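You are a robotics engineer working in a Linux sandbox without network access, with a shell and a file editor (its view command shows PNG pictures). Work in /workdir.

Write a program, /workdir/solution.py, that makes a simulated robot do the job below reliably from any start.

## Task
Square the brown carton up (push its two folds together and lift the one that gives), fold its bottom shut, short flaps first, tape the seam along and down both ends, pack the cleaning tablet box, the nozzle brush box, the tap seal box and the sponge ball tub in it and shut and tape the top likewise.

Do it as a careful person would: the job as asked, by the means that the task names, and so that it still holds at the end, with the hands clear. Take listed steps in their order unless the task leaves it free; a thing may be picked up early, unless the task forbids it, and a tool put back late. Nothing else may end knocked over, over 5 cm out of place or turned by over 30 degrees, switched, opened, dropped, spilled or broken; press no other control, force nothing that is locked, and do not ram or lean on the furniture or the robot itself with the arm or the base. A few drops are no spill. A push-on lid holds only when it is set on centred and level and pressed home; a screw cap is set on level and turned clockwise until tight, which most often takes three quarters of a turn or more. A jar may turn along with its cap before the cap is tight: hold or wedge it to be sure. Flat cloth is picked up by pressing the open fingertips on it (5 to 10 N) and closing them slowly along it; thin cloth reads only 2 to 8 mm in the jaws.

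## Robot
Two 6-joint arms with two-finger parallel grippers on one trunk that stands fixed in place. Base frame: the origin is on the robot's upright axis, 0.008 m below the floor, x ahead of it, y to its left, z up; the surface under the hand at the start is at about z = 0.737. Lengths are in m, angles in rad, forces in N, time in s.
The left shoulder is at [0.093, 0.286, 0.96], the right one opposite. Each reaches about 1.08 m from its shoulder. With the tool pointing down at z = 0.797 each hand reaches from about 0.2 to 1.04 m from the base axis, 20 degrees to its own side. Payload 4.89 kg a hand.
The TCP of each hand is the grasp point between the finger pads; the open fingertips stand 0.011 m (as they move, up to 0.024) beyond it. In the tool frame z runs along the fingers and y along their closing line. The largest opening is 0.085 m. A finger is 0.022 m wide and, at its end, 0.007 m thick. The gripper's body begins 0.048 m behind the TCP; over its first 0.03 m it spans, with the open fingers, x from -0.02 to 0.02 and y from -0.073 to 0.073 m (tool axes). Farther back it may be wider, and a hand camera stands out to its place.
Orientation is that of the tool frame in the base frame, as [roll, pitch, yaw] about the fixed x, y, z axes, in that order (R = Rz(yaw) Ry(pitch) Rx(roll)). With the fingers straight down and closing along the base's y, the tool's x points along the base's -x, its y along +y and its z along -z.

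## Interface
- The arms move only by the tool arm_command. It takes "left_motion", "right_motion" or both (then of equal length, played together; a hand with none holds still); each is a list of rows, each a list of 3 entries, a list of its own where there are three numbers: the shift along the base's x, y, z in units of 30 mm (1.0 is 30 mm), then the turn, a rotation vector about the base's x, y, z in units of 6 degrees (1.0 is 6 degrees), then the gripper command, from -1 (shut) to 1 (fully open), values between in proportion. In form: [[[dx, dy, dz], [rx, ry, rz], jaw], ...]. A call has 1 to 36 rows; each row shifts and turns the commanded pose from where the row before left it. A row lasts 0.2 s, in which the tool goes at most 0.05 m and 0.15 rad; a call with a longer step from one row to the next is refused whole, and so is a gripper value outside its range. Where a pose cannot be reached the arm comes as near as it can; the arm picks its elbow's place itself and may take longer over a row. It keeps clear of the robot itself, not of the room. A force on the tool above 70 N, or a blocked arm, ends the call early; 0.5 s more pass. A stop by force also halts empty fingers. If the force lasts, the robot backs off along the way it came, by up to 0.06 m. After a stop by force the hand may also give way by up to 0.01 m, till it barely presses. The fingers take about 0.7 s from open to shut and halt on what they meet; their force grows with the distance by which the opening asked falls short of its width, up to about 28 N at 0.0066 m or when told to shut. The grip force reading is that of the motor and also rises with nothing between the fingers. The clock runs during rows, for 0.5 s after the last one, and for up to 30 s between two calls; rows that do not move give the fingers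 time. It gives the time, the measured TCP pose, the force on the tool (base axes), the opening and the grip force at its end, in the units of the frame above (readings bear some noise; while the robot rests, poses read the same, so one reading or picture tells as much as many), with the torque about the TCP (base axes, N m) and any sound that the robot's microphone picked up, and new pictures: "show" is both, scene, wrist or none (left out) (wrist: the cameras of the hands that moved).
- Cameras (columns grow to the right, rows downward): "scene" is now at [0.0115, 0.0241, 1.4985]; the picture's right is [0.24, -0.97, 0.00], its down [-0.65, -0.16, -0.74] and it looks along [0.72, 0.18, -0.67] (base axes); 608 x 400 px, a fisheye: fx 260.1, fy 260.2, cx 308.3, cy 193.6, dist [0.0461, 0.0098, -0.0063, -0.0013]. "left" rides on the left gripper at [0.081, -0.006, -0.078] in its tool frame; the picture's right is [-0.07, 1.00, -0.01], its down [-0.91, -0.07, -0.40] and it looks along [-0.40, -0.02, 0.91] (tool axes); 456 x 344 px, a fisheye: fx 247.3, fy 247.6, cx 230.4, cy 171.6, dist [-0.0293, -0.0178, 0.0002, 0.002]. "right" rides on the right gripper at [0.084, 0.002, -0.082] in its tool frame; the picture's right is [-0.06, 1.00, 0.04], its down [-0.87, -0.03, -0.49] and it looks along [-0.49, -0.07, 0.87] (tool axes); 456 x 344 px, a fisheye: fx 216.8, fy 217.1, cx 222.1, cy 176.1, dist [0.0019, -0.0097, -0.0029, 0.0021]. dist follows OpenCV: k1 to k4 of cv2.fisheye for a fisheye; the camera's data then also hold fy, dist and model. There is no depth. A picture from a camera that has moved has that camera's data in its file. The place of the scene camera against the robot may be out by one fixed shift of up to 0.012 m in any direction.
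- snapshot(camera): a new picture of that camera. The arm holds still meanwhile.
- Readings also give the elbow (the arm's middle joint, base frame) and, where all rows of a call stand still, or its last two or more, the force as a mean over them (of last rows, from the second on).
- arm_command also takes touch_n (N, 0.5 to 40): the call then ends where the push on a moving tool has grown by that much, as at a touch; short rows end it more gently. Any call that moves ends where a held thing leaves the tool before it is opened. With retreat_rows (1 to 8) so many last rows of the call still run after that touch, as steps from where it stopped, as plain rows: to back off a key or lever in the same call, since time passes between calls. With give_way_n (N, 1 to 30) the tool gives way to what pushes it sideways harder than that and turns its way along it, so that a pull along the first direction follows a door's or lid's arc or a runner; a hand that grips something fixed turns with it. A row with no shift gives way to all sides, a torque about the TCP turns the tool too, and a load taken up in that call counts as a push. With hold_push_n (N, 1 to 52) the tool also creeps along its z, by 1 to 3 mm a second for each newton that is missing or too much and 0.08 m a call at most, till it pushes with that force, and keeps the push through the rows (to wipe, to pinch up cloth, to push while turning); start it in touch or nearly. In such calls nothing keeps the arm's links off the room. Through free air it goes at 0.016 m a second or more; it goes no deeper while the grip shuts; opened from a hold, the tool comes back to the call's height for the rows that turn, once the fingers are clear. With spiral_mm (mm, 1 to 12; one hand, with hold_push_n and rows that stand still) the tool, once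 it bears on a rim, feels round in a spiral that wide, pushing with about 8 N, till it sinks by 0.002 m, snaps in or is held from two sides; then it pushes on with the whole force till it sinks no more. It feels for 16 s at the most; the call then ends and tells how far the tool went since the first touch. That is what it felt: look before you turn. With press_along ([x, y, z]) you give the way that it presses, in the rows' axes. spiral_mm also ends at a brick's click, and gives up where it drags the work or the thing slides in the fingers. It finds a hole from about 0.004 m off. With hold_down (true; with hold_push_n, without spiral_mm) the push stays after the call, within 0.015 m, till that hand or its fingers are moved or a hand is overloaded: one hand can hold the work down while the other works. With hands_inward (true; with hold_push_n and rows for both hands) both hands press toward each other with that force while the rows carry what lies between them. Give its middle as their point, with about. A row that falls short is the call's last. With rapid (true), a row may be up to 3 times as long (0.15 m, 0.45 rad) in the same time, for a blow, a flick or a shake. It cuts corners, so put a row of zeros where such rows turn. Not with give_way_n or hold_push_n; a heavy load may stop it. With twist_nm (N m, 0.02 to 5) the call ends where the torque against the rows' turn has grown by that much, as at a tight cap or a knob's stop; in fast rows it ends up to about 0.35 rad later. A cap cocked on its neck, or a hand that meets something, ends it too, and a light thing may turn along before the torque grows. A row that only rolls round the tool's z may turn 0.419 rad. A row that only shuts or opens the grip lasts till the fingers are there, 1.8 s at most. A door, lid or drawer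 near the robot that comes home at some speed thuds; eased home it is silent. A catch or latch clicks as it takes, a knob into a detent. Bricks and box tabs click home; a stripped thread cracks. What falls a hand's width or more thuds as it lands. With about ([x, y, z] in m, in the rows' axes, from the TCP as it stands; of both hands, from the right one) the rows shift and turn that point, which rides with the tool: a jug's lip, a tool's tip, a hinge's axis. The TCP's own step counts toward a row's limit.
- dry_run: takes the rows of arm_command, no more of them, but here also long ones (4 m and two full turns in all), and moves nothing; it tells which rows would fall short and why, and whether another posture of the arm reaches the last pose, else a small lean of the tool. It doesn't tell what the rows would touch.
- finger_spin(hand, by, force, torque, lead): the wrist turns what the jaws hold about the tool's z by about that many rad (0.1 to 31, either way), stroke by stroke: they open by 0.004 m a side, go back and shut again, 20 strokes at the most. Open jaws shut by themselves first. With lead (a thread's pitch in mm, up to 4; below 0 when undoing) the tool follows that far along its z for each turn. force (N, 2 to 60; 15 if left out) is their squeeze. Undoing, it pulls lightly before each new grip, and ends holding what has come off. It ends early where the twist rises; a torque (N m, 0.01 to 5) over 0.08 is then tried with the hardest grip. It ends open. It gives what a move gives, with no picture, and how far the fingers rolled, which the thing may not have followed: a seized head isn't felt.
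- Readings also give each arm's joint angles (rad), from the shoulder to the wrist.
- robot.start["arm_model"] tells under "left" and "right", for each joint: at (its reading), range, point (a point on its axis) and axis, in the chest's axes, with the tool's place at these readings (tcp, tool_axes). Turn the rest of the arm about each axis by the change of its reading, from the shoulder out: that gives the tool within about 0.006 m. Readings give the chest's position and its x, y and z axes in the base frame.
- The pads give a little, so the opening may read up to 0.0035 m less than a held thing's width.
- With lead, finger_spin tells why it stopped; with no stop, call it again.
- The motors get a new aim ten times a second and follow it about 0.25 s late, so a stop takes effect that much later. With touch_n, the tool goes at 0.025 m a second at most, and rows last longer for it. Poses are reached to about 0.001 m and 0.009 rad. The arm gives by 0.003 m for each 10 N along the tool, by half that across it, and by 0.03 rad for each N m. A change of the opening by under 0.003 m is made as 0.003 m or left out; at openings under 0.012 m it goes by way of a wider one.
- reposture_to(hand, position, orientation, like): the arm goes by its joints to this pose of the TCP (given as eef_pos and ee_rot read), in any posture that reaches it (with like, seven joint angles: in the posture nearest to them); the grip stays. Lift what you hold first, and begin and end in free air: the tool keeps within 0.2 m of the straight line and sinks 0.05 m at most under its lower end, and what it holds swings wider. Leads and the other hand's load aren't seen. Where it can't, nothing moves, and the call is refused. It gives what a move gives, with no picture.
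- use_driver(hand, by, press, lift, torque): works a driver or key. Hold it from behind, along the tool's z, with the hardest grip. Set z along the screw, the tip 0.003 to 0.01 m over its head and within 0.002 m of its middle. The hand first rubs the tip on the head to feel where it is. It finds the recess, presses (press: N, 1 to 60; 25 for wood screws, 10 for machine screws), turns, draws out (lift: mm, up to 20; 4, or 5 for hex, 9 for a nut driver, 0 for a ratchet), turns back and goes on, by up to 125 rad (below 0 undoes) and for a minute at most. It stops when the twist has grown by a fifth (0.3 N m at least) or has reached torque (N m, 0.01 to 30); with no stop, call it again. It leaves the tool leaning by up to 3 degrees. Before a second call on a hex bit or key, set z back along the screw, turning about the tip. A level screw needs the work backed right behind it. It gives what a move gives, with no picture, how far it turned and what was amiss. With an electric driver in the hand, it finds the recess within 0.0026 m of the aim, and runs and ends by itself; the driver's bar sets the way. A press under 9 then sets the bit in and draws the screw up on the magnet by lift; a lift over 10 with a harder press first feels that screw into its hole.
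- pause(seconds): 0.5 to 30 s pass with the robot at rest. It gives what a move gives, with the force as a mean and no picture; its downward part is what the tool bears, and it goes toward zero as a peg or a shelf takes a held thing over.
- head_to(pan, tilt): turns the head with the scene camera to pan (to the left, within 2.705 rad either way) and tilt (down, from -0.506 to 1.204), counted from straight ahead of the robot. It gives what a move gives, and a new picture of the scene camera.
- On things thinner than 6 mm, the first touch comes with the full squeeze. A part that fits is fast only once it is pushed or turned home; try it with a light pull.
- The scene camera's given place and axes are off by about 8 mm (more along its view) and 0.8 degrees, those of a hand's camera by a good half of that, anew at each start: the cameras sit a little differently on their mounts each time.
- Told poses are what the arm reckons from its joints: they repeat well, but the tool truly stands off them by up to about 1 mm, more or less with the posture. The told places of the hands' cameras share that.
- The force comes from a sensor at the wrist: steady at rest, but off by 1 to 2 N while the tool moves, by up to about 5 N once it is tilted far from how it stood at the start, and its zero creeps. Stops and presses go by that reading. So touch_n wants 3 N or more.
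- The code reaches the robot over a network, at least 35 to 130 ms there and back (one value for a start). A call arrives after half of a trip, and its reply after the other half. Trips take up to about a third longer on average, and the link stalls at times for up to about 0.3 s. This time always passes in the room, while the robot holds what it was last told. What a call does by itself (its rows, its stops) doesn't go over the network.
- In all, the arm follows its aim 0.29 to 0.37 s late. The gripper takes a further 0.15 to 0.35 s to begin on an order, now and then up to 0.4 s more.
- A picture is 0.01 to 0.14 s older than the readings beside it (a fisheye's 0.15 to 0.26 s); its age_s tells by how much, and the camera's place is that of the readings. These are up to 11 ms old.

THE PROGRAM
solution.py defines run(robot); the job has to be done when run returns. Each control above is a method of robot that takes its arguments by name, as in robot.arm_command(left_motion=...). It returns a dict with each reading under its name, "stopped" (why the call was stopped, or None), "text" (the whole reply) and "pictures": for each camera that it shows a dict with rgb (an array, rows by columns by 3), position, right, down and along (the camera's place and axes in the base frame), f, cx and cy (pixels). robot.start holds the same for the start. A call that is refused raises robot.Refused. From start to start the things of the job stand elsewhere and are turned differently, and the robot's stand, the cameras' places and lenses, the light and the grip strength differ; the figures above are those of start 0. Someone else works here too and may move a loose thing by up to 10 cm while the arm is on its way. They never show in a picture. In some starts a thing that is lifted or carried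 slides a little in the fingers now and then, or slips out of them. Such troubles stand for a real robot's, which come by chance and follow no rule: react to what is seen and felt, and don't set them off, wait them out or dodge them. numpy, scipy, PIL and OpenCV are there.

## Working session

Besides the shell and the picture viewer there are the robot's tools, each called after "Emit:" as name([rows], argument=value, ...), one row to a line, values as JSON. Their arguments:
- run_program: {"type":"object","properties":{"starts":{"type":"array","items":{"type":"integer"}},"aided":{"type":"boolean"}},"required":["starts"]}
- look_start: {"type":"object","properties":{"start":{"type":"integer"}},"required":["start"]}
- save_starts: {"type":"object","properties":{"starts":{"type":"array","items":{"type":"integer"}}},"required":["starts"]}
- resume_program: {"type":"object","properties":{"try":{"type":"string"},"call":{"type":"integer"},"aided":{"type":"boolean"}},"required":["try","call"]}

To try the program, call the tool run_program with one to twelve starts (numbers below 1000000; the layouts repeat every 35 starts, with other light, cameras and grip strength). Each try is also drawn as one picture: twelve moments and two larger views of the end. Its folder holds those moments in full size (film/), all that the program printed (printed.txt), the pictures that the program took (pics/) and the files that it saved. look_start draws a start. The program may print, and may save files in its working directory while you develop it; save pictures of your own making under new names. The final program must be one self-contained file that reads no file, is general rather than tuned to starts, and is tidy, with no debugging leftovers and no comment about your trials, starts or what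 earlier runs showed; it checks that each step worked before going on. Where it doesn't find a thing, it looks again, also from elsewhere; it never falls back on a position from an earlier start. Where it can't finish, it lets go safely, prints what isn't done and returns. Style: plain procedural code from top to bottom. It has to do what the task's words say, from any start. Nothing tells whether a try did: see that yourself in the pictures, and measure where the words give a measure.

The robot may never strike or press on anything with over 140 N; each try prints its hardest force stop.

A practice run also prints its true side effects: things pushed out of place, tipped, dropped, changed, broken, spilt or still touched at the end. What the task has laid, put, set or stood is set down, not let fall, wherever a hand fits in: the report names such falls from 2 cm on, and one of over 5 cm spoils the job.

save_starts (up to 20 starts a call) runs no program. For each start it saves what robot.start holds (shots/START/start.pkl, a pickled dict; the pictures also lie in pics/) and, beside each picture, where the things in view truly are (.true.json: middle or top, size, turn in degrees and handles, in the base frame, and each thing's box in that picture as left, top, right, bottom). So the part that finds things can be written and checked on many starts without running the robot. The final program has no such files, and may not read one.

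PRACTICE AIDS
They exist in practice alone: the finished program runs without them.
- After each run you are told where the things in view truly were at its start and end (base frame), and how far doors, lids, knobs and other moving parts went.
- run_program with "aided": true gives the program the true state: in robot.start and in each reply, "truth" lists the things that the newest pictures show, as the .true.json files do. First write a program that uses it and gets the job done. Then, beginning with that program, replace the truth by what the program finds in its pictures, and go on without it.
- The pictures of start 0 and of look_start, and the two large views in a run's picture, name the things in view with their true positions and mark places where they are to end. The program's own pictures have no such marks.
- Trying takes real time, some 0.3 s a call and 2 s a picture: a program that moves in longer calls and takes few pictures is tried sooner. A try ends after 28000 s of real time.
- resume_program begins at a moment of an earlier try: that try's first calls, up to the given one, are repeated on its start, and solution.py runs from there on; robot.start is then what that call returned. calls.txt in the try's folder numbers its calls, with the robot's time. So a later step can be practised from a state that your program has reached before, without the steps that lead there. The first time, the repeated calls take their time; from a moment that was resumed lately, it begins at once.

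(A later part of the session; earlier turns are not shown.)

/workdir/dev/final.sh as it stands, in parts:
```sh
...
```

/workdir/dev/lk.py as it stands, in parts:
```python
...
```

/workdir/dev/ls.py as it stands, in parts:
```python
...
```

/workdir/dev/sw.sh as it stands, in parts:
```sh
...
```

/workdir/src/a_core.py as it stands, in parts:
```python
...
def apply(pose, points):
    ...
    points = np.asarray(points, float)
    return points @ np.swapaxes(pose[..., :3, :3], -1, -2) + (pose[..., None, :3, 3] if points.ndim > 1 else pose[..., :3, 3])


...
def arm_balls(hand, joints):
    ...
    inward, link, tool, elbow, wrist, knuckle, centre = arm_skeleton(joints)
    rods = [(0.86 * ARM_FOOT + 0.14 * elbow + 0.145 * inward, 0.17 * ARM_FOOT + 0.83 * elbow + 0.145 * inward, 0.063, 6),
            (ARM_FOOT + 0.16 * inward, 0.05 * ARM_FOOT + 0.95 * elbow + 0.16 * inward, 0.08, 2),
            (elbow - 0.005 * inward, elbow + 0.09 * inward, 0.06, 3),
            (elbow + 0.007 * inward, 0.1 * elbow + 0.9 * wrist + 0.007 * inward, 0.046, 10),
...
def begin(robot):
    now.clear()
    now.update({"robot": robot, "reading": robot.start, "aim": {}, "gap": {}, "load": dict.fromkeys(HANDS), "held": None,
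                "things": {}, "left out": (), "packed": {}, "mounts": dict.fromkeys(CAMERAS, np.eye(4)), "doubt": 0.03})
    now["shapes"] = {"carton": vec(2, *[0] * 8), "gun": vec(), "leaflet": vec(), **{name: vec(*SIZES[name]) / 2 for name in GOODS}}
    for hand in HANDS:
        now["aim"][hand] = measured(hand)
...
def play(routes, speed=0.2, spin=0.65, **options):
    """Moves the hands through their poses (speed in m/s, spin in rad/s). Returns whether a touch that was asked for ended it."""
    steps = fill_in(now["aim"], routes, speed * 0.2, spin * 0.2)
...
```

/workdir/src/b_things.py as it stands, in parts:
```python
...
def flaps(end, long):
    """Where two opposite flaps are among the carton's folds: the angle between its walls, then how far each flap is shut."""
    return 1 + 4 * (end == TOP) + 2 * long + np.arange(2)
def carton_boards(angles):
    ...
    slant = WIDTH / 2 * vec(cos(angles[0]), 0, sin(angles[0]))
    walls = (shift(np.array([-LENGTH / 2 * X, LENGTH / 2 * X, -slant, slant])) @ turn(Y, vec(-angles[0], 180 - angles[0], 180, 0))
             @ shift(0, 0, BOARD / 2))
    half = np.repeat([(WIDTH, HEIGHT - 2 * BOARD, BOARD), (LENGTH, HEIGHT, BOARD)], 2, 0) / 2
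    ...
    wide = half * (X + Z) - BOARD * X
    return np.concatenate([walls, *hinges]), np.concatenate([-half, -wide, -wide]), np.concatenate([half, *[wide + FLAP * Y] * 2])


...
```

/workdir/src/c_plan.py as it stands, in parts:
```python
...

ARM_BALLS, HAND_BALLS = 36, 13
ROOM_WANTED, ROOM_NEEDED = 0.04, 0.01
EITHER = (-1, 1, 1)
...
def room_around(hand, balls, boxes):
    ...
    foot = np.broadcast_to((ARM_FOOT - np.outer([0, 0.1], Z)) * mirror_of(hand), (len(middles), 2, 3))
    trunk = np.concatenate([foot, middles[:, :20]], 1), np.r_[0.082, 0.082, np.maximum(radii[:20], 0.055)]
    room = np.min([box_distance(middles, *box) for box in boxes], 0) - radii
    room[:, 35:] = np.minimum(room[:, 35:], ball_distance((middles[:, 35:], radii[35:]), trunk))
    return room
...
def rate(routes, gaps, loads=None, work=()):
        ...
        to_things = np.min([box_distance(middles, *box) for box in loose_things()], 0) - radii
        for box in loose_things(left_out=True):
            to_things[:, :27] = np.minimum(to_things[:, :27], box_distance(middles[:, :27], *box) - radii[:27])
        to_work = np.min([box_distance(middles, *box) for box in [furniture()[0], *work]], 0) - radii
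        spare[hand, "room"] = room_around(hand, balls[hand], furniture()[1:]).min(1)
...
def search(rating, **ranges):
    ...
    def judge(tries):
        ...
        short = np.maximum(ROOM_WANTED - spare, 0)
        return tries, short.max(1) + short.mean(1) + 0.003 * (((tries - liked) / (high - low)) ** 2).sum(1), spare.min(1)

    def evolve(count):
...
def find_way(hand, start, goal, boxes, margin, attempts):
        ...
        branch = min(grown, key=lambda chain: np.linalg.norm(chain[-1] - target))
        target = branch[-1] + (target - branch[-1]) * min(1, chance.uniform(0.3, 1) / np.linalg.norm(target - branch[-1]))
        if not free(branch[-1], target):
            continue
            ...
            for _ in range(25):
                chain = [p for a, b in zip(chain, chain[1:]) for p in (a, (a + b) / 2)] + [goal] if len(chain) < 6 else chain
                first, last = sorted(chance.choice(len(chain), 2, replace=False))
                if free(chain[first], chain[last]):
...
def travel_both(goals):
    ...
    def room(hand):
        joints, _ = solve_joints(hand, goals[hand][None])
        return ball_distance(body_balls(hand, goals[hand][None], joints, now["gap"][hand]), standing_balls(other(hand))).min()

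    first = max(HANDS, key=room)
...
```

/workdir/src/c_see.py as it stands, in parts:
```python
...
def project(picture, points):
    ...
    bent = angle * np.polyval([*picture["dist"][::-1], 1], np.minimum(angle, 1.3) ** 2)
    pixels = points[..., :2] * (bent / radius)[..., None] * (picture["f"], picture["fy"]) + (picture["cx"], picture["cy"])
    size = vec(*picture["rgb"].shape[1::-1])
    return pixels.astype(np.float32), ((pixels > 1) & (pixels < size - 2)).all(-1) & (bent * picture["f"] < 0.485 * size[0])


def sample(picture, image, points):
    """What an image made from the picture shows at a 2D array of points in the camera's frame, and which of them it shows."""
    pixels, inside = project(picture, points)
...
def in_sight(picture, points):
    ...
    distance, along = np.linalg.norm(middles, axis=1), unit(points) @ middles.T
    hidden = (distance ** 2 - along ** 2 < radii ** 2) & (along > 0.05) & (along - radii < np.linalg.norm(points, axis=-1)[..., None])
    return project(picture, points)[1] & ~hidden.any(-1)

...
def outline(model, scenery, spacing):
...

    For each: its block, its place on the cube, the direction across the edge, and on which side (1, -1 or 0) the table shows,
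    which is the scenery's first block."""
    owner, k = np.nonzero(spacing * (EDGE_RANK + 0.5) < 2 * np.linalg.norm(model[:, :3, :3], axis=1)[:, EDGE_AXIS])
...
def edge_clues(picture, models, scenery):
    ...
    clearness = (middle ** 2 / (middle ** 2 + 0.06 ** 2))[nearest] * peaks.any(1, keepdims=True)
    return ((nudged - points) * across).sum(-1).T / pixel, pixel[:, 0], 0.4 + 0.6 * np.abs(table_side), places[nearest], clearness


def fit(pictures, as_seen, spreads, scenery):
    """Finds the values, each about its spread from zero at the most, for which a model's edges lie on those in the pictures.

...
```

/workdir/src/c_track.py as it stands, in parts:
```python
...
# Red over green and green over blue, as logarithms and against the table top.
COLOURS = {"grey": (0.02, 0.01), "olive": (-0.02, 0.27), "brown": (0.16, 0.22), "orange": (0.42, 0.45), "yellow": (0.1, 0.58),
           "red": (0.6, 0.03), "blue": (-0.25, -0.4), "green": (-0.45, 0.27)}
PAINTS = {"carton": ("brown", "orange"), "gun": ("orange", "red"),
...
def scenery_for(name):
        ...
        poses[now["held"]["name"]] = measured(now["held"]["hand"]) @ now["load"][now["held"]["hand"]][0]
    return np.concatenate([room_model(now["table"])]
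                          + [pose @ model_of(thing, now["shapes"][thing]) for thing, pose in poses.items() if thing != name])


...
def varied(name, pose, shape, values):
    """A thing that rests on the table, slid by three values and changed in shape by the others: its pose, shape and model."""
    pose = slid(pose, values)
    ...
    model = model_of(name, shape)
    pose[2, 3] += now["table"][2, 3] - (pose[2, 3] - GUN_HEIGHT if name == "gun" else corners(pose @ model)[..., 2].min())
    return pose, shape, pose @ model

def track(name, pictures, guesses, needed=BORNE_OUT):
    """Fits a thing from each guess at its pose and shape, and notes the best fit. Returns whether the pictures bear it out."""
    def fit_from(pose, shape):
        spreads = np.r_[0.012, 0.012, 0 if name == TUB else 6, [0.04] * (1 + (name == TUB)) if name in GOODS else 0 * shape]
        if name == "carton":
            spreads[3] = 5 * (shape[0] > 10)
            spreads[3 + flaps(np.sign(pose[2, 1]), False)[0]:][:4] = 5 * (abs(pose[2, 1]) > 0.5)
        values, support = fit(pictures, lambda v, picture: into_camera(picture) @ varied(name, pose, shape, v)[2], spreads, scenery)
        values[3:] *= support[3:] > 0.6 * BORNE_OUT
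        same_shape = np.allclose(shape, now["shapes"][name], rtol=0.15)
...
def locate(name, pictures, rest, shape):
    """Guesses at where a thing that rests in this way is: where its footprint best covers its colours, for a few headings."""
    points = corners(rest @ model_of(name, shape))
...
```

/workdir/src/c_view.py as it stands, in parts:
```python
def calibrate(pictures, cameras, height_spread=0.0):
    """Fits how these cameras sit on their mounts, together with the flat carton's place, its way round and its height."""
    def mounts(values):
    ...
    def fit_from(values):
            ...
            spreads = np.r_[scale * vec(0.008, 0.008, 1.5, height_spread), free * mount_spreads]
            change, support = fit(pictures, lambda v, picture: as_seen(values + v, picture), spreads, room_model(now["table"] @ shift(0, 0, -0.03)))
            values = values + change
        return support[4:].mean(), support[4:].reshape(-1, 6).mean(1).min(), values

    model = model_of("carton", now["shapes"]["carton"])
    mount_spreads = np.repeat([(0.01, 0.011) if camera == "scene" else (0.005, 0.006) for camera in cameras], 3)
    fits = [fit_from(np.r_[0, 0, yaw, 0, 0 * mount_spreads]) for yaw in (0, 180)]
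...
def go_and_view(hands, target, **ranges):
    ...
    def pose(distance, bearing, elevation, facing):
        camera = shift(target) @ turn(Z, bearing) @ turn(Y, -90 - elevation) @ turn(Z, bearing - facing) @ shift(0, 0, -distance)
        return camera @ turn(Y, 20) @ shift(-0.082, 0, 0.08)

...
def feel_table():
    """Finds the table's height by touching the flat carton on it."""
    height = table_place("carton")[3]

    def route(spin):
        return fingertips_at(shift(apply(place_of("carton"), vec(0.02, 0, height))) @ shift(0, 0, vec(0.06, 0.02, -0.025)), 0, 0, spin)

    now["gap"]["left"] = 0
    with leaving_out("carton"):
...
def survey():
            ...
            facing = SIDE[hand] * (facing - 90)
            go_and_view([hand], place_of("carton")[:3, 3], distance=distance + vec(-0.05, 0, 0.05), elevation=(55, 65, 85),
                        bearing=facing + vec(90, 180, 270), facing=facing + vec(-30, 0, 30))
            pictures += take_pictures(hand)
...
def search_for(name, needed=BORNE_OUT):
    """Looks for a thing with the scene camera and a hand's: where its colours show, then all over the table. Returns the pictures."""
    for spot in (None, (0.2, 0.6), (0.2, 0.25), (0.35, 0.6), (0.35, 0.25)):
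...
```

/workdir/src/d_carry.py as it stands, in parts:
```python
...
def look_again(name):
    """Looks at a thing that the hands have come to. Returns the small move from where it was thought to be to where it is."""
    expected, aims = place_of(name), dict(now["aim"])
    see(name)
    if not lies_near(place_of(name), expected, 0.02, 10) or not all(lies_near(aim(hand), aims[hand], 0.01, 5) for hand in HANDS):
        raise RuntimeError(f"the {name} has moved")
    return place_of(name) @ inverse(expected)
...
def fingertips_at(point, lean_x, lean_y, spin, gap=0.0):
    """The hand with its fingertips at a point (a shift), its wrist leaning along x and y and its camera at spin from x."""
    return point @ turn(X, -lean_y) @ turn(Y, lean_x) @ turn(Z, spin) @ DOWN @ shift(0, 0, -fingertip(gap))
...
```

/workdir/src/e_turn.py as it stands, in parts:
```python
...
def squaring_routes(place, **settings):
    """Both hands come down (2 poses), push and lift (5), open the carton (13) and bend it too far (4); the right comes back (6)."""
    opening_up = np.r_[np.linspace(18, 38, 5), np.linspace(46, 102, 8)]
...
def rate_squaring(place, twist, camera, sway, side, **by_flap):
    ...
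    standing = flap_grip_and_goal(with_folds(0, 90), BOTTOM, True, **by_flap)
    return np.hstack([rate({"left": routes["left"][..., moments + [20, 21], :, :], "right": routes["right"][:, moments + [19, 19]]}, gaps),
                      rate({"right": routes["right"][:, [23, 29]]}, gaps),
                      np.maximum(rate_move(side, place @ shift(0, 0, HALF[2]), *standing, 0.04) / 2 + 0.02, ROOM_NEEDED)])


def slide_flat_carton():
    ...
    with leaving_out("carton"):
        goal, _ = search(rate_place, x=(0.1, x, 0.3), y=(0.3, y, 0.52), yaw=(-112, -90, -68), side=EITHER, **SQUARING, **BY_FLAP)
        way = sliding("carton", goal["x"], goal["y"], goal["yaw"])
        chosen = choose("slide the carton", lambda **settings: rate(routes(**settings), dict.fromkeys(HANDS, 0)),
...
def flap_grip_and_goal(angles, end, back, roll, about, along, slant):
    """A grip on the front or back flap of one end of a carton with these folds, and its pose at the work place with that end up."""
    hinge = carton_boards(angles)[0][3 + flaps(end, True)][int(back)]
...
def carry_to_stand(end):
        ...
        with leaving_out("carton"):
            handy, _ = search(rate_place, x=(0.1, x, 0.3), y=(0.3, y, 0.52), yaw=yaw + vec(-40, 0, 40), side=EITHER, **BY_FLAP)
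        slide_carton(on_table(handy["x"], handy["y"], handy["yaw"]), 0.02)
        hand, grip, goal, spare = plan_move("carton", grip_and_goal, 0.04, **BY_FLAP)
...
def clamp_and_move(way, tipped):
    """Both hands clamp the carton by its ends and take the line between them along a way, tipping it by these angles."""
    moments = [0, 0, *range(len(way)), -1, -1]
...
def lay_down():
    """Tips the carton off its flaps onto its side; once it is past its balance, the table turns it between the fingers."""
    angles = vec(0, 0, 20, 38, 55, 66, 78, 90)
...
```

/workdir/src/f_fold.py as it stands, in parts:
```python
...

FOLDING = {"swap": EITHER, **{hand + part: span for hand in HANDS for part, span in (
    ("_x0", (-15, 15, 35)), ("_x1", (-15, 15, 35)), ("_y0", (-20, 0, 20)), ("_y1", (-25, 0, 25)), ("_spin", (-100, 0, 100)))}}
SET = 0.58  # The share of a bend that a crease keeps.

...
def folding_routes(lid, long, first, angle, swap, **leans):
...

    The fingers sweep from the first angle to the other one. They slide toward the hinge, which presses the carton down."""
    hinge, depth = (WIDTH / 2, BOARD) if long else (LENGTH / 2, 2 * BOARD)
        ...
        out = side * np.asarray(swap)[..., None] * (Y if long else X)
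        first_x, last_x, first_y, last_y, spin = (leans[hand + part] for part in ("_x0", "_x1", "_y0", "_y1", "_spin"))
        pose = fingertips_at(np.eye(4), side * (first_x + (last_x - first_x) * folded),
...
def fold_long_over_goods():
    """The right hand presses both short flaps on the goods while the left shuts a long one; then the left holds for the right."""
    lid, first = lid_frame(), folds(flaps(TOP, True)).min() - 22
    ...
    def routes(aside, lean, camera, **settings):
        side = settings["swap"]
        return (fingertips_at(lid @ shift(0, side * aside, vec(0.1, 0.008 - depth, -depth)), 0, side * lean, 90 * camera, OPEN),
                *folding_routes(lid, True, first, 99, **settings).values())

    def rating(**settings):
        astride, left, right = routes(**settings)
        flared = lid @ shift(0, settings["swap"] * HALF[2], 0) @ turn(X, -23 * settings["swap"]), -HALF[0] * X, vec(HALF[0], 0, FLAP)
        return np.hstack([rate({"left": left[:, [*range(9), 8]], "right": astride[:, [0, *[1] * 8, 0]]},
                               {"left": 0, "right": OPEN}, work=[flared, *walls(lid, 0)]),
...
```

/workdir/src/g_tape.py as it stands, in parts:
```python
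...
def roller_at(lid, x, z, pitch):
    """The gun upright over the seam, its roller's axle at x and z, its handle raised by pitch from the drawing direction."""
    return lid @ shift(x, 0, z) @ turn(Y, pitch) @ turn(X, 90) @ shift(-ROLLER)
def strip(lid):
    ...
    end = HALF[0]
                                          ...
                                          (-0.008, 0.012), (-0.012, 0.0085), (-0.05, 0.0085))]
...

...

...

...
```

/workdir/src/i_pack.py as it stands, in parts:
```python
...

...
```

```bash
cd /workdir && rm -rf dev/bak && cp -r src dev/bak && cat dev/ed.py && cat > /tmp/tidy.py <<'EOF'
exec(open('dev/ed.py').read())
ed('src/a_core.py',
'''    return points @ np.swapaxes(pose[..., :3, :3], -1, -2) + (pose[..., None, :3, 3] if points.ndim > 1 else pose[..., :3, 3])
''','''    origin = pose[..., None, :3, 3] if points.ndim > 1 else pose[..., :3, 3]
    return points @ np.swapaxes(pose[..., :3, :3], -1, -2) + origin
''',
'''    rods = [(0.86 * ARM_FOOT + 0.14 * elbow + 0.145 * inward, 0.17 * ARM_FOOT + 0.83 * elbow + 0.145 * inward, 0.063, 6),
            (ARM_FOOT + 0.16 * inward, 0.05 * ARM_FOOT + 0.95 * elbow + 0.16 * inward, 0.08, 2),
''','''    shoulder, upper_arm = ARM_FOOT + 0.145 * inward, elbow - ARM_FOOT
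    rods = [(shoulder + 0.14 * upper_arm, shoulder + 0.83 * upper_arm, 0.063, 6),
            (shoulder + 0.015 * inward, shoulder + 0.95 * upper_arm + 0.015 * inward, 0.08, 2),
''',
'''    now.update({"robot": robot, "reading": robot.start, "aim": {}, "gap": {}, "load": dict.fromkeys(HANDS), "held": None,
                "things": {}, "left out": (), "packed": {}, "mounts": dict.fromkeys(CAMERAS, np.eye(4)), "doubt": 0.03})
''','''    now.update({"robot": robot, "reading": robot.start, "aim": {}, "gap": {}, "load": dict.fromkeys(HANDS),
                "held": None, "things": {}, "left out": (), "packed": {},
                "mounts": dict.fromkeys(CAMERAS, np.eye(4)), "doubt": 0.03})
''',
'''"""Moves the hands through their poses (speed in m/s, spin in rad/s). Returns whether a touch that was asked for ended it."""''',
'''"""Moves the hands through their poses (speed in m/s, spin in rad/s). Returns whether touch_n ended it."""''')
ed('src/b_things.py',
'''    return np.concatenate([walls, *hinges]), np.concatenate([-half, -wide, -wide]), np.concatenate([half, *[wide + FLAP * Y] * 2])
''','''    lows, highs = np.concatenate([-half, -wide, -wide]), np.concatenate([half, wide + FLAP * Y, wide + FLAP * Y])
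    return np.concatenate([walls, *hinges]), lows, highs
''',
'''"""Where two opposite flaps are among the carton's folds: the angle between its walls, then how far each flap is shut."""''',
'''"""Where two opposite flaps are among the folds: the angle between the walls, then how far each flap is shut."""''',
''' @ turn(Y, vec(-angles[0], 180 - angles[0], 180, 0))
             @ shift(0, 0, BOARD / 2))''','''
             @ turn(Y, vec(-angles[0], 180 - angles[0], 180, 0)) @ shift(0, 0, BOARD / 2))''')
ed('src/c_plan.py',
'''        return tries, short.max(1) + short.mean(1) + 0.003 * (((tries - liked) / (high - low)) ** 2).sum(1), spare.min(1)
''','''        dislike = (((tries - liked) / (high - low)) ** 2).sum(1)
        return tries, short.max(1) + short.mean(1) + 0.003 * dislike, spare.min(1)
''',
'''        target = branch[-1] + (target - branch[-1]) * min(1, chance.uniform(0.3, 1) / np.linalg.norm(target - branch[-1]))
''','''        leg = target - branch[-1]
        target = branch[-1] + leg * min(1, chance.uniform(0.3, 1) / np.linalg.norm(leg))
''',
'''                chain = [p for a, b in zip(chain, chain[1:]) for p in (a, (a + b) / 2)] + [goal] if len(chain) < 6 else chain
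''','''                if len(chain) < 6:
                    chain = [posture for a, b in zip(chain, chain[1:]) for posture in (a, (a + b) / 2)] + [goal]
''',
'''        return ball_distance(body_balls(hand, goals[hand][None], joints, now["gap"][hand]), standing_balls(other(hand))).min()
''','''        balls = body_balls(hand, goals[hand][None], joints, now["gap"][hand])
        return ball_distance(balls, standing_balls(other(hand))).min()
''',
'ARM_BALLS, HAND_BALLS = 36, 13\n', '''# How many balls there are, counted from the shoulder, and how many the hand adds.
BALLS_TO_FOREARM, BALLS_TO_WRIST, ARM_BALLS, HAND_BALLS = 20, 27, 36, 13
''',
'''    trunk = np.concatenate([foot, middles[:, :20]], 1), np.r_[0.082, 0.082, np.maximum(radii[:20], 0.055)]
''','''    inner, outer = slice(BALLS_TO_FOREARM), slice(ARM_BALLS - 1, None)
    arm = np.concatenate([foot, middles[:, inner]], 1), np.r_[0.082, 0.082, np.maximum(radii[inner], 0.055)]
''',
'room[:, 35:] = np.minimum(room[:, 35:], ball_distance((middles[:, 35:], radii[35:]), trunk))',
'room[:, outer] = np.minimum(room[:, outer], ball_distance((middles[:, outer], radii[outer]), arm))',
'''        for box in loose_things(left_out=True):
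            to_things[:, :27] = np.minimum(to_things[:, :27], box_distance(middles[:, :27], *box) - radii[:27])
''','''        links = slice(BALLS_TO_WRIST)
        for box in loose_things(left_out=True):
            to_things[:, links] = np.minimum(to_things[:, links], box_distance(middles[:, links], *box) - radii[links])
''')
ed('src/c_see.py',
'''    pixels = points[..., :2] * (bent / radius)[..., None] * (picture["f"], picture["fy"]) + (picture["cx"], picture["cy"])
''','''    focal, centre = (picture["f"], picture["fy"]), (picture["cx"], picture["cy"])
    pixels = points[..., :2] * (bent / radius)[..., None] * focal + centre
''',
'''    return pixels.astype(np.float32), ((pixels > 1) & (pixels < size - 2)).all(-1) & (bent * picture["f"] < 0.485 * size[0])
''','''    inside = ((pixels > 1) & (pixels < size - 2)).all(-1) & (bent * picture["f"] < 0.485 * size[0])
    return pixels.astype(np.float32), inside
''',
'''    hidden = (distance ** 2 - along ** 2 < radii ** 2) & (along > 0.05) & (along - radii < np.linalg.norm(points, axis=-1)[..., None])
''','''    between = (along > 0.05) & (along - radii < np.linalg.norm(points, axis=-1)[..., None])
    hidden = between & (distance ** 2 - along ** 2 < radii ** 2)
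''',
'''    return ((nudged - points) * across).sum(-1).T / pixel, pixel[:, 0], 0.4 + 0.6 * np.abs(table_side), places[nearest], clearness
''','''    moves = ((nudged - points) * across).sum(-1).T / pixel
    return moves, pixel[:, 0], 0.4 + 0.6 * np.abs(table_side), places[nearest], clearness
''',
'''"""What an image made from the picture shows at a 2D array of points in the camera's frame, and which of them it shows."""''',
'''"""What an image made from the picture shows at a 2D array of points in the camera's frame, and if it does."""''',
'''"""Finds the values, each about its spread from zero at the most, for which a model's edges lie on those in the pictures.''',
'''"""Finds the values, each within about its spread of zero, that lay a model's edges on those in the pictures.''',
'''    For each: its block, its place on the cube, the direction across the edge, and on which side (1, -1 or 0) the table shows,
    which is the scenery's first block."""''',
'''    For each: its block, its place on the cube, the direction across the edge, and on which side (1, -1 or 0)
    the table shows, which is the scenery's first block."""''')
ed('src/c_track.py',
'''"orange": (0.42, 0.45), "yellow": (0.1, 0.58),
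           "red"''','''"orange": (0.42, 0.45),
           "yellow": (0.1, 0.58), "red"''',
'''    return np.concatenate([room_model(now["table"])]
                          + [pose @ model_of(thing, now["shapes"][thing]) for thing, pose in poses.items() if thing != name])
''','''    models = [pose @ model_of(thing, now["shapes"][thing]) for thing, pose in poses.items() if thing != name]
    return np.concatenate([room_model(now["table"]), *models])
''',
'''    pose[2, 3] += now["table"][2, 3] - (pose[2, 3] - GUN_HEIGHT if name == "gun" else corners(pose @ model)[..., 2].min())
''','''    bottom = pose[2, 3] - GUN_HEIGHT if name == "gun" else corners(pose @ model)[..., 2].min()
    pose[2, 3] += now["table"][2, 3] - bottom
''',
'''        spreads = np.r_[0.012, 0.012, 0 if name == TUB else 6, [0.04] * (1 + (name == TUB)) if name in GOODS else 0 * shape]
''','''        of_shape = [0.04] * (1 + (name == TUB)) if name in GOODS else 0 * shape
        spreads = np.r_[0.012, 0.012, 0 if name == TUB else 6, of_shape]
''',
'''varied(name, pose, shape, v)[2], spreads, scenery)''','''varied(name, pose, shape, v)[2],
                              spreads, scenery)''',
'''"""Fits a thing from each guess at its pose and shape, and notes the best fit. Returns whether the pictures bear it out."""''',
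'''"""Fits a thing from each guess at its pose and shape. Notes the best fit if it is borne out, and tells if so."""''',
'''"""A thing that rests on the table, slid by three values and changed in shape by the others: its pose, shape and model."""''',
'''"""Pose, shape and model of a thing on the table, slid by three values and changed in shape by the others."""''',
'''"""Guesses at where a thing that rests in this way is: where its footprint best covers its colours, for a few headings."""''',
'''"""Guesses for a thing that rests in this way: where its footprint best covers its colours, for a few headings."""''')
ed('src/c_view.py',
'''            change, support = fit(pictures, lambda v, picture: as_seen(values + v, picture), spreads, room_model(now["table"] @ shift(0, 0, -0.03)))
''','''            change, support = fit(pictures, lambda v, picture: as_seen(values + v, picture), spreads, scenery)
''',
'''    model = model_of("carton", now["shapes"]["carton"])
''','''    model, scenery = model_of("carton", now["shapes"]["carton"]), room_model(now["table"] @ shift(0, 0, -0.03))
''',
''' @ turn(Z, bearing - facing) @ shift(0, 0, -distance)
        return camera @ turn(Y, 20)''',''' @ turn(Z, bearing - facing)
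        return camera @ shift(0, 0, -distance) @ turn(Y, 20)''',
'''    height = table_place("carton")[3]

    def route(spin):
        return fingertips_at(shift(apply(place_of("carton"), vec(0.02, 0, height))) @ shift(0, 0, vec(0.06, 0.02, -0.025)), 0, 0, spin)
''','''    height = table_place("carton")[3]
    spot = apply(place_of("carton"), vec(0.02, 0, height))

    def route(spin):
        return fingertips_at(shift(spot) @ shift(0, 0, vec(0.06, 0.02, -0.025)), 0, 0, spin)
''',
'''distance=distance + vec(-0.05, 0, 0.05), elevation=(55, 65, 85),
                        bearing''','''distance=distance + vec(-0.05, 0, 0.05),
                        elevation=(55, 65, 85), bearing''',
'''"""Looks for a thing with the scene camera and a hand's: where its colours show, then all over the table. Returns the pictures."""''',
'''"""Looks for a thing with head and hand: where its colours show, then all over the table. Returns the pictures."""''',
'''"""Fits how these cameras sit on their mounts, together with the flat carton's place, its way round and its height."""''',
'''"""Fits how these cameras sit on their mounts, together with the flat carton's place, way round and height."""''')
ed('src/d_carry.py',
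'''    if not lies_near(place_of(name), expected, 0.02, 10) or not all(lies_near(aim(hand), aims[hand], 0.01, 5) for hand in HANDS):
''','''    hands_stayed = all(lies_near(aim(hand), aims[hand], 0.01, 5) for hand in HANDS)
    if not (hands_stayed and lies_near(place_of(name), expected, 0.02, 10)):
''',
'''    with leaving_out(name):
        chosen, spare = search(lambda side, **settings: rate_move(side, place_of(name), *grip_and_goal(**settings), gap),
                               side=EITHER, **ranges)
''','''    def rating(side, **settings):
        return rate_move(side, place_of(name), *grip_and_goal(**settings), gap)

    with leaving_out(name):
        chosen, spare = search(rating, side=EITHER, **ranges)
''',
'''"""The hand with its fingertips at a point (a shift), its wrist leaning along x and y and its camera at spin from x."""''',
'''"""The hand with its fingertips at a point (a shift), leaning along x and y, with its camera at spin from x."""''',
'''"""Looks at a thing that the hands have come to. Returns the small move from where it was thought to be to where it is."""''',
'''"""Looks at a thing that the hands have come to. Returns the small move from its expected place to its true one."""''')
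ed('src/e_turn.py',
'''    return np.hstack([rate({"left": routes["left"][..., moments + [20, 21], :, :], "right": routes["right"][:, moments + [19, 19]]}, gaps),
                      rate({"right": routes["right"][:, [23, 29]]}, gaps),
                      np.maximum(rate_move(side, place @ shift(0, 0, HALF[2]), *standing, 0.04) / 2 + 0.02, ROOM_NEEDED)])
''','''    together = {"left": routes["left"][..., moments + [20, 21], :, :], "right": routes["right"][:, moments + [19, 19]]}
    taking = rate_move(side, place @ shift(0, 0, HALF[2]), *standing, 0.04)
    return np.hstack([rate(together, gaps), rate({"right": routes["right"][:, [23, 29]]}, gaps),
                      np.maximum(taking / 2 + 0.02, ROOM_NEEDED)])
''',
'''y=(0.3, y, 0.52), yaw=(-112, -90, -68), side=EITHER, **SQUARING''','''y=(0.3, y, 0.52), yaw=(-112, -90, -68),
                         side=EITHER, **SQUARING''',
'''yaw=yaw + vec(-40, 0, 40), side=EITHER''','''yaw=yaw + vec(-40, 0, 40),
                              side=EITHER''',
'''"""Both hands clamp the carton by its ends and take the line between them along a way, tipping it by these angles."""''',
'''"""Both hands clamp the carton's ends and take the line between them along a way, tipping it by these angles."""''',
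'''"""A grip on the front or back flap of one end of a carton with these folds, and its pose at the work place with that end up."""''',
'''"""A grip on the front or back flap of one end of the carton, and its pose at the work place with that end up."""''',
'''"""Both hands come down (2 poses), push and lift (5), open the carton (13) and bend it too far (4); the right comes back (6)."""''',
'''"""Both hands come down (2 poses), push and lift (5) and open the carton (13).

    The right one goes on to bend it past square (4) and comes back (6)."""''',
'''"""Tips the carton off its flaps onto its side; once it is past its balance, the table turns it between the fingers."""''',
'''"""Tips the carton off its flaps onto its side; past its balance, the table turns it between the fingers."""''')
ed('src/f_fold.py',
'''FOLDING = {"swap": EITHER, **{hand + part: span for hand in HANDS for part, span in (
    ("_x0", (-15, 15, 35)), ("_x1", (-15, 15, 35)), ("_y0", (-20, 0, 20)), ("_y1", (-25, 0, 25)), ("_spin", (-100, 0, 100)))}}
''','''# How a folding hand leans along x and along y, at first and at last, and where its camera is.
FOLDING_HAND = {"_x0": (-15, 15, 35), "_x1": (-15, 15, 35), "_y0": (-20, 0, 20), "_y1": (-25, 0, 25),
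                "_spin": (-100, 0, 100)}
FOLDING = {"swap": EITHER, **{hand + part: span for hand in HANDS for part, span in FOLDING_HAND.items()}}
''',
'for part in ("_x0", "_x1", "_y0", "_y1", "_spin"))','for part in FOLDING_HAND)',
'''        return (fingertips_at(lid @ shift(0, side * aside, vec(0.1, 0.008 - depth, -depth)), 0, side * lean, 90 * camera, OPEN),
''','''        way_down = lid @ shift(0, side * aside, vec(0.1, 0.008 - depth, -depth))
        return (fingertips_at(way_down, 0, side * lean, 90 * camera, OPEN),
''',
'''        flared = lid @ shift(0, settings["swap"] * HALF[2], 0) @ turn(X, -23 * settings["swap"]), -HALF[0] * X, vec(HALF[0], 0, FLAP)
''','''        hinge = lid @ shift(0, settings["swap"] * HALF[2], 0)
        flared = hinge @ turn(X, -23 * settings["swap"]), -HALF[0] * X, vec(HALF[0], 0, FLAP)
''',
'''"""The right hand presses both short flaps on the goods while the left shuts a long one; then the left holds for the right."""''',
'''"""The right hand presses both short flaps down while the left shuts a long one, which then holds for the right."""''',
'''    The fingers sweep from the first angle to the other one. They slide toward the hinge, which presses the carton down."""''',
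'''    The fingers sweep from the first angle to the other. They slide toward the hinge, pressing the carton down."""''')
ed('src/g_tape.py',
('    onto = [(end + x, z, 90)', '    cut = [(-end'),
'''    up_the_end = [(0.04, -TAIL), (0.001, -TAIL), (0.001, -0.008), (0.012, 0.003), (0.006, 0.013), (-0.008, 0.012),
                  (-0.012, 0.0085), (-0.05, 0.0085)]
    down_the_end = [(-0.008, 0.006), (0.003, 0.006), (0.012, 0.006), (0.018, -0.003), (0.005, -0.003), (0.018, -0.003),
                    (0.018, -0.015), (0.005, -0.015), (0.005, -TAIL)]
    onto = [(end + x, z, 90) for x, z in up_the_end]
    along = [(end - 0.05, 0.008, 90), (0.02, 0.008, 87), (-0.02, 0.008, 77), (-0.06, 0.0075, 63)]
    along += [(-end - x, z, 42) for x, z in down_the_end]
''',
'''    return (fingertips_at(lid @ shift(ahead_x, 0, -FINGERTIPS[0] * sin(ahead_lean)) @ turn(Z, ahead_spin), ahead_lean, 0, 0, 0.07),
''','''    on_seam = lid @ shift(ahead_x, 0, -FINGERTIPS[0] * sin(ahead_lean))
    return (fingertips_at(on_seam @ turn(Z, ahead_spin), ahead_lean, 0, 0, 0.07),
''',
'''"""The right hand holds the flaps shut while the left one draws the tape up one end, along the seam and down the other."""''',
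'''"""The right hand holds the flaps shut; the left one draws tape up one end, along the seam and down the other."""''',
'''"""Presses the roller on a face of the carton (a frame with z out of it). Returns the grip on the gun that this touch tells."""''',
'''"""Presses the roller on a face of the carton (a frame with z out of it). Returns the grip as felt by that."""''',
'''"""Looks from both ends whether the flaps stay shut and the tape shows, redder or shinier than the board beside it."""''',
'''"""Looks from both ends whether the flaps stay shut and the tape shows, redder or shinier than the board."""''',
'''"""The gun upright over the seam, its roller's axle at x and z, its handle raised by pitch from the drawing direction."""''',
'''"""The gun upright over the seam, its roller's axle at x and z, its handle raised by pitch from the seam."""''')
ed('src/i_pack.py',
'''        grips = [rate({hand: way[:, -1:] @ goods_grip(SEALS, half, spin, 4)[0] @ WAY_IN}, {hand: OPEN}).min(1, keepdims=True)
                 for hand in HANDS for spin in (1, -1)]
''','''        takings = [way[:, -1:] @ goods_grip(SEALS, half, spin, 4)[0] @ WAY_IN for spin in (1, -1)]
        grips = [rate({hand: route}, {hand: OPEN}).min(1, keepdims=True) for hand in HANDS for route in takings]
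''')
EOF
sleep 420; dev/sw.sh /tmp/s1.log; echo; dev/sw.sh /tmp/s2.log
```

```text
def ed(path, *pairs):
    s = open('/workdir/' + path).read()
    for a, b in zip(pairs[::2], pairs[1::2]):
        if isinstance(a, tuple):
            i = s.index(a[0]); j = s.index(a[1], i) if a[1] else len(s); s = s[:i] + b + s[j:]
        else:
            assert a in s, a
            s = s.replace(a, b)
    open('/workdir/' + path, 'w').write(s)
#22 
  plan fold_long_over_goods  0.016@1/22  | 0r.work=0.016@1# 8 
  [201] model: ['right reach -0.002'] travel 232# 3 
  plan fold_long_over_goods  0.018@1/22  | 0r.work=0.018@1# 0 
  plan fold_long_over_goods  0.018@1/22  | 0r.work=0.018@1 0b.arms=0.021@7
#15 
  plan carry_to_stand  0.019@0/6 side=1 roll=1 about=1 along=-0.04 slant=-19 | 3r.room=0.019@0
  plan fold_long_over_goods  0.014@1/22  | 0r.work=0.014@1
  [213] model: ['arms 0.010'] draw_tape 131
  [215] model: ['arms 0.010'] draw_tape 136
  [216] model: ['arms 0.010'] draw_tape 139#16 
  plan fold_long_over_goods  0.020@1/22  | 0r.work=0.020@1#20 
  plan fold_long_over_goods  0.015@1/22  | 0r.work=0.015@1#21 
  plan fold_long_over_goods  0.019@1/22  | 0r.work=0.019@1
```

```bash
cd /workdir && python3 /tmp/tidy.py && python3 dev/wrap.py
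```

```text
    now["shapes"] = {"carton": vec(2, *[0] * 8), "gun": vec(), "leaflet": vec(),
                     **{name: vec(*SIZES[name]) / 2 for name in GOODS}}

BOXES = {"gun": np.array([[(-0.018, -0.045, -0.029), (0.09, 0.063, 0.029)],
                          [(0.05, -0.063, -0.029), (0.154, -0.01, 0.029)],

SIZES = {SEALS: (0.064, 0.048, 0.026), TABLETS: (0.096, 0.052, 0.032),
         TUB: (0.049, 0.049, 0.036), BRUSHES: (0.124, 0.036, 0.026)}

    hinges = [walls @ turn(Z, 90 - 90 * end) @ shift(half * Y) @ turn(X, -angles[flaps(end, False)[0]:][:4])
              for end in (BOTTOM, TOP)]

    return [(pose, *box) for name, (pose, boxes) in now["things"].items()
            if (name in now["left out"]) == left_out for box in boxes]

        spare = np.vstack([rating(**dict(zip(ranges, batch.T[..., None])))
                           for batch in np.array_split(tries, 1 + len(tries) // 100)])

EDGE_POINTS = 2 * np.array([np.roll([(0.5 + 0.618 * rank) % 1, a, b], axis)
                            for axis, a, b, rank in np.ndindex(3, 2, 2, 24)]) - 1

        clues = [edge_clues(picture, np.array([as_seen(v * spreads, picture) for v in values + nudges]), scenery)
                 for picture in pictures]

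            steps += np.linalg.solve(((agreement * trust)[:, None] * slopes.T) @ slopes + np.eye(count),
                                     pull[..., None])[..., 0]

        cover = cv2.filter2D(evidence, -1, footprint / footprint.sum() - 0.5 * rim / rim.sum(),
                             borderType=cv2.BORDER_REPLICATE)

        now["robot"].head_to(pan=math.atan2(sight[1], sight[0]) + aside * (not found),
                             tilt=min(math.asin(-unit(sight)[2]), 1.1))

        poses = route(**choose("touch the carton", lambda spin: rate({"left": route(spin)[:, :2]}, now["gap"]),
                               spin=(-180, 0, 180)))

        hand = go_and_view(HANDS, apply(now["table"], vec(x, y, 0)),
                           distance=(0.38 if name == "carton" else 0.25, 0.38, 0.5),

        swing = np.linalg.norm(solve_joints(hand, taking[:, 0])[0] - solve_joints(hand, putting[:, 0])[0],
                               axis=1, keepdims=True)

    room = np.min([box_distance(apply(way, balls[:, :3]), *box) - balls[:, 3]
                   for box in loose_things() + furniture()[1:3]], (0, -1))

    clear = np.r_[100, [11.5] * 5, 9, np.interp(opening_up, [14, 45, 92, 102], [9, 4, 2, -3]),
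                  [-1] * 4, 0, 0, 1, 4, 10, 60] / 1000

    left = stopping_hand(place, np.r_[angle[:20], 102, 102],
                         np.r_[push[:20], -0.02, -0.07], np.r_[0.09, [0] * 19, 0.01, 0.14])

        return np.hstack([rate_squaring(on_table(x, y, yaw), **settings),
                          room_along(sliding("carton", x, y, yaw), balls)])

        return {hand: dragging(way @ turn(Z, across), vec(0.105 * side, 0, height),
                               *(leans[hand + part] for part in LEANING))

            chosen, spare = search(lambda **settings: rate_squaring(place, **settings),
                                   side=EITHER, **SQUARING, **BY_FLAP)

            poses[hand] = fingertips_at(point, side * lean, rock + np.minimum(tipped, 55),
                                        90 - 90 * side * camera, 0.01)

        return rate(routes(**settings), now["gap"],
                    work=[(way @ turn(X, -tipped) @ clamped, *now["things"]["carton"][1][0])])

        chosen = choose("clamp the carton", rating,
                        **{hand + part: span for hand in HANDS for part, span in spans.items()})

        return np.hstack([room] + [rate_taping(on_table(x, y, yaw, height + SHUT), gun_grip(), **settings)
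                                   for height in (SHUT, HALF[1])])

    band = np.array([(HALF[0], 0, -z) for z in (0.012, 0.02, 0.028)]
                    + [(x, 0, -0.002) for x in (0.1, 0.08, 0.06, 0.04, 0.02)])

                           bearing=heading(out[:3, 0]) + vec(-35, 0, 35),
                           facing=heading(out[:3, 0]) + vec(120, 180, 240))

    slide_carton(on_table(0.18, max(now["gun's place"][1] + 0.33, 0.42),
                          heading(now["stand"][:3, 0] @ now["table"][:3, :3])))

        return np.hstack([rate_either(side, dragging(way, height * Z, **leans), 0),
                          room_along(way, balls), np.max(grips, 0) - 0.015])
```

```bash
cd /workdir && export OMP_NUM_THREADS=1 OPENBLAS_NUM_THREADS=1 && python3 dev/wrap.py w >/dev/null && dev/final.sh && awk 'length>120' solution.py; sleep 300; dev/sw.sh /tmp/s1.log; echo; dev/sw.sh /tmp/s2.log; pgrep -f t11.py
```

```text
2024 solution.py
#22 
  plan fold_long_over_goods  0.016@1/22  | 0r.work=0.016@1# 8 
  [201] model: ['right reach -0.002'] travel 232# 3 
  plan fold_long_over_goods  0.018@1/22  | 0r.work=0.018@1# 0 
  plan fold_long_over_goods  0.018@1/22  | 0r.work=0.018@1 0b.arms=0.021@7#18 
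  plan clamp_and_move  0.013@10/12 lrock=-40 llean=26 lcame=1 rrock=-54 rlean=20 rcame=1 | 0r.joints=0.013@10
  plan fold_long_over_goods  0.016@1/22  | 0r.work=0.016@1#33 
  way left 0.018 7 9.1s [ 0.2   0.68  1.01  1.27  0.72 -1.44] [0.68 0.59 2.46 3.6  1.01 2.43] [0.008 0.001] [58 43]
  [106] model: ['left body 0.008'] travel 232
  plan fold_long_over_goods  0.014@1/22  | 0r.work=0.014@1 0b.arms=0.016@8
  [222] model: ['arms 0.012'] fold_long_over_goods 117#13 
  plan fold_long_over_goods  0.016@1/22  | 0r.work=0.016@1#17 
  plan fold_long_over_goods  0.017@1/22  | 0r.work=0.017@1#11 
  plan fold_long_over_goods  0.015@1/22  | 0r.work=0.015@1#12 
#15 
  plan carry_to_stand  0.019@0/6 side=1 roll=1 about=1 along=-0.04 slant=-19 | 3r.room=0.019@0
  plan fold_long_over_goods  0.014@1/22  | 0r.work=0.014@1
  [213] model: ['arms 0.010'] draw_tape 131
  [215] model: ['arms 0.010'] draw_tape 136
  [216] model: ['arms 0.010'] draw_tape 139#16 
  plan fold_long_over_goods  0.020@1/22  | 0r.work=0.020@1#20 
  plan fold_long_over_goods  0.015@1/22  | 0r.work=0.015@1#21 
  plan fold_long_over_goods  0.019@1/22  | 0r.work=0.019@1#23 
  plan fold_long_over_goods  0.019@1/22  | 0r.work=0.019@1#24 
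  plan fold_long_over_goods  0.018@1/22  | 0r.work=0.018@1 0b.arms=0.021@8#31 #32 
  plan fold_long_over_goods  0.013@1/22  | 0r.work=0.013@1
```

```bash
cd /workdir && export OMP_NUM_THREADS=1 OPENBLAS_NUM_THREADS=1 && (SEED=1 Q=.02 python3 dev/t11.py 22 > /tmp/s1.log 2>&1; dev/sw.sh /tmp/s1.log) & cd /workdir; export OMP_NUM_THREADS=1 OPENBLAS_NUM_THREADS=1; ls runs | tail -3; cat dev/v9.py | head -30; python3 dev/v9.py $(ls runs | tail -1) 2>&1 | tail -12; wait
```

```text
100_start217
100_start218
100_start219
# replays the looks at goods
exec(open('/workdir/dev/looks.py').read())
_fit = fit; SUP = []
def fit(*a):
    v, s = _fit(*a); SUP.append(s[a[2] > 0].mean()); return v, s
def rep(k, name, ok, T):
    if name not in T: return
    d = step_between(T[name][0], place_of(name))[0] * 1000; a = wrap(heading(place_of(name)[:3, 0]) - heading(T[name][0][:3, 0]), 180) * (name != TUB)
    e = (now['shapes'][name] - T[name][1]) * 2000; S = np.array(SUP); m = S[:-2].max() - S[-2:].max()
    if not ok or np.abs(d).max() > 3 or abs(a) > 4 or np.abs(e).max() > 3.5 or m < .08 and name != TUB: print(' ', k, name[:3], ok, d.round(), round(a), e.round(), (100 * S).astype(int))
for run in sys.argv[1:]:
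    run = runname(run); print(run); P = []; TT = {}
    for k in range(3, count(run) + 1):
        x, ps, T = enter_cal(run, k); name = x['what']
        if 'stand' not in now: P += ps; TT.update(T); continue
        if P:
            P = P[1:]; keep = dict(now['things']), dict(now['shapes'])
            for g in GOODS: now['things'].pop(g)
            for g in GOODS: SUP.clear(); ok = find(g, P); rep('survey', g, ok, TT) if ok else print('  survey', g, 'not found')
            P = []; now['things'], now['shapes'] = keep
        if name in GOODS and 'see see' in x['by']:
            SUP.clear(); rep(k, name, track(name, ps, [(place_of(name), now['shapes'][name])] + guess_anew(name, ps)), T)
100_start219
true_K resid 0.13046423529797613
Traceback (most recent call last):
  File "/workdir/dev/v9.py", line 19, in <module>
    for g in GOODS: SUP.clear(); ok = find(g, P); rep('survey', g, ok, TT) if ok else print('  survey', g, 'not found')
                                                  ~~~^^^^^^^^^^^^^^^^^^^^^
  File "/workdir/dev/v9.py", line 9, in rep
    e = (now['shapes'][name] - T[name][1]) * 2000; S = np.array(SUP); m = S[:-2].max() - S[-2:].max()
                                                                          ~~~~~~~~~~^^
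ValueError: zero-size array to reduction operation maximum which has no identity
#22 
  plan fold_long_over_goods  0.016@1/22  | 0r.work=0.016@1
```

```bash
cd /workdir && export OMP_NUM_THREADS=1 OPENBLAS_NUM_THREADS=1 && sed -i 's/S\[:-2\].max()/S[:-2].max(initial=1)/' dev/v9.py && python3 dev/v9.py 100_start219 100_start200 2>&1 | tail -12; dev/final.sh; cp solution.py dev/solution_A.py; grep -c '"support"\|"spare"' solution.py; df -h /workdir | tail -1
```

```text
100_start219
true_K resid 0.13046423529797613
100_start200
  survey noz True [-0. -0. -0.] 0 [-4. -1. -1.] [66 66 64 65 32 51 52]
  47 noz True [283. -48.   0.] 39 [-1. -0. -0.] [ 5 64 55 40 73 11 61 60]
2024 solution.py
0
/dev/vda        252G  4.5G   77G   6% /
```

```bash
cd /workdir && export OMP_NUM_THREADS=1 OPENBLAS_NUM_THREADS=1 && python3 dev/ls.py 100_start200 44 52; grep -n -i -e trouble -e noz runs/100_start200/printed.txt | cut -c1-220 | head -20
```

```text
44 car sr cle 867 | 45 cle r  887 | 46 noz sr  898 | 47 noz sr  919 | 48 noz sr  926 | 49 car sr noz 945 | 50 noz r  963 | 51 tap sl  989 | 52 tap sl  1009 | 5:[324] L41 pack_next/<genexpr>/pack/take/play/play Trouble while packing the goods: a move was cut short: stopped in row 3 (right hand): the held thing left the tool; the commanded pose is now the measured one
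9:[363] L46 pack_next/<genexpr>/pack/carry/travel/play/play Trouble while packing the goods: a move was cut short: stopped in row 18 (right hand): the held thing left the tool; the commanded pose is now the measured one
10:  L47 noz 0.54 moved(-116 34 -0|75)
```

```bash
cd /workdir && export OMP_NUM_THREADS=1 OPENBLAS_NUM_THREADS=1 && python3 dev/lk.py 100_start200 46s 47s 48s 47r 48r; cat runs/100_start200/printed.txt | cut -c1-200
```

```text
S0@1   L11 lea 0.34
table 0.7283 S1@56 S2@57 S3@71   plan plan  -0.026@11/20 side=1 twist=-1 camer=1 sway=7 roll=1 about=1 along=-0.01 slant=-20 | 0l.reach=-0.026@11
S4@125 S5@145 S6@188   tape 0.1 0.14 0.37 rip 11 snap 1
S7@263 S8@298   plan pack tap -0.054@1/6 side=-1 lean=14 spin=1 | 1l.reach=-0.054@1
[324] L41 pack_next/<genexpr>/pack/take/play/play Trouble while packing the goods: a move was cut short: stopped in row 3 (right hand): the held thing left the tool; the commanded pose is now the meas
  plan pack tap -0.054@1/6 side=-1 lean=14 spin=1 | 1l.reach=-0.054@1
S9@354   plan pack tap -0.054@1/6 side=-1 lean=14 spin=1 | 1l.reach=-0.054@1
  [363] ['heard: thud']
[363] L46 pack_next/<genexpr>/pack/carry/travel/play/play Trouble while packing the goods: a move was cut short: stopped in row 18 (right hand): the held thing left the tool; the commanded pose is now
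  L47 noz 0.54 moved(-116 34 -0|75)
  plan pack tap -0.054@1/6 side=-1 lean=14 spin=1 | 1l.reach=-0.054@1
S10@393   plan pack tap -0.054@1/6 side=-1 lean=14 spin=1 | 1l.reach=-0.054@1
S11@440 S12@466 S13@505   [560] ['heard: rip, snap, rip']
  tape 0.19 0.22 0.41 rip 11 snap 2
S14@581 S15@610 The carton is packed and taped.
```

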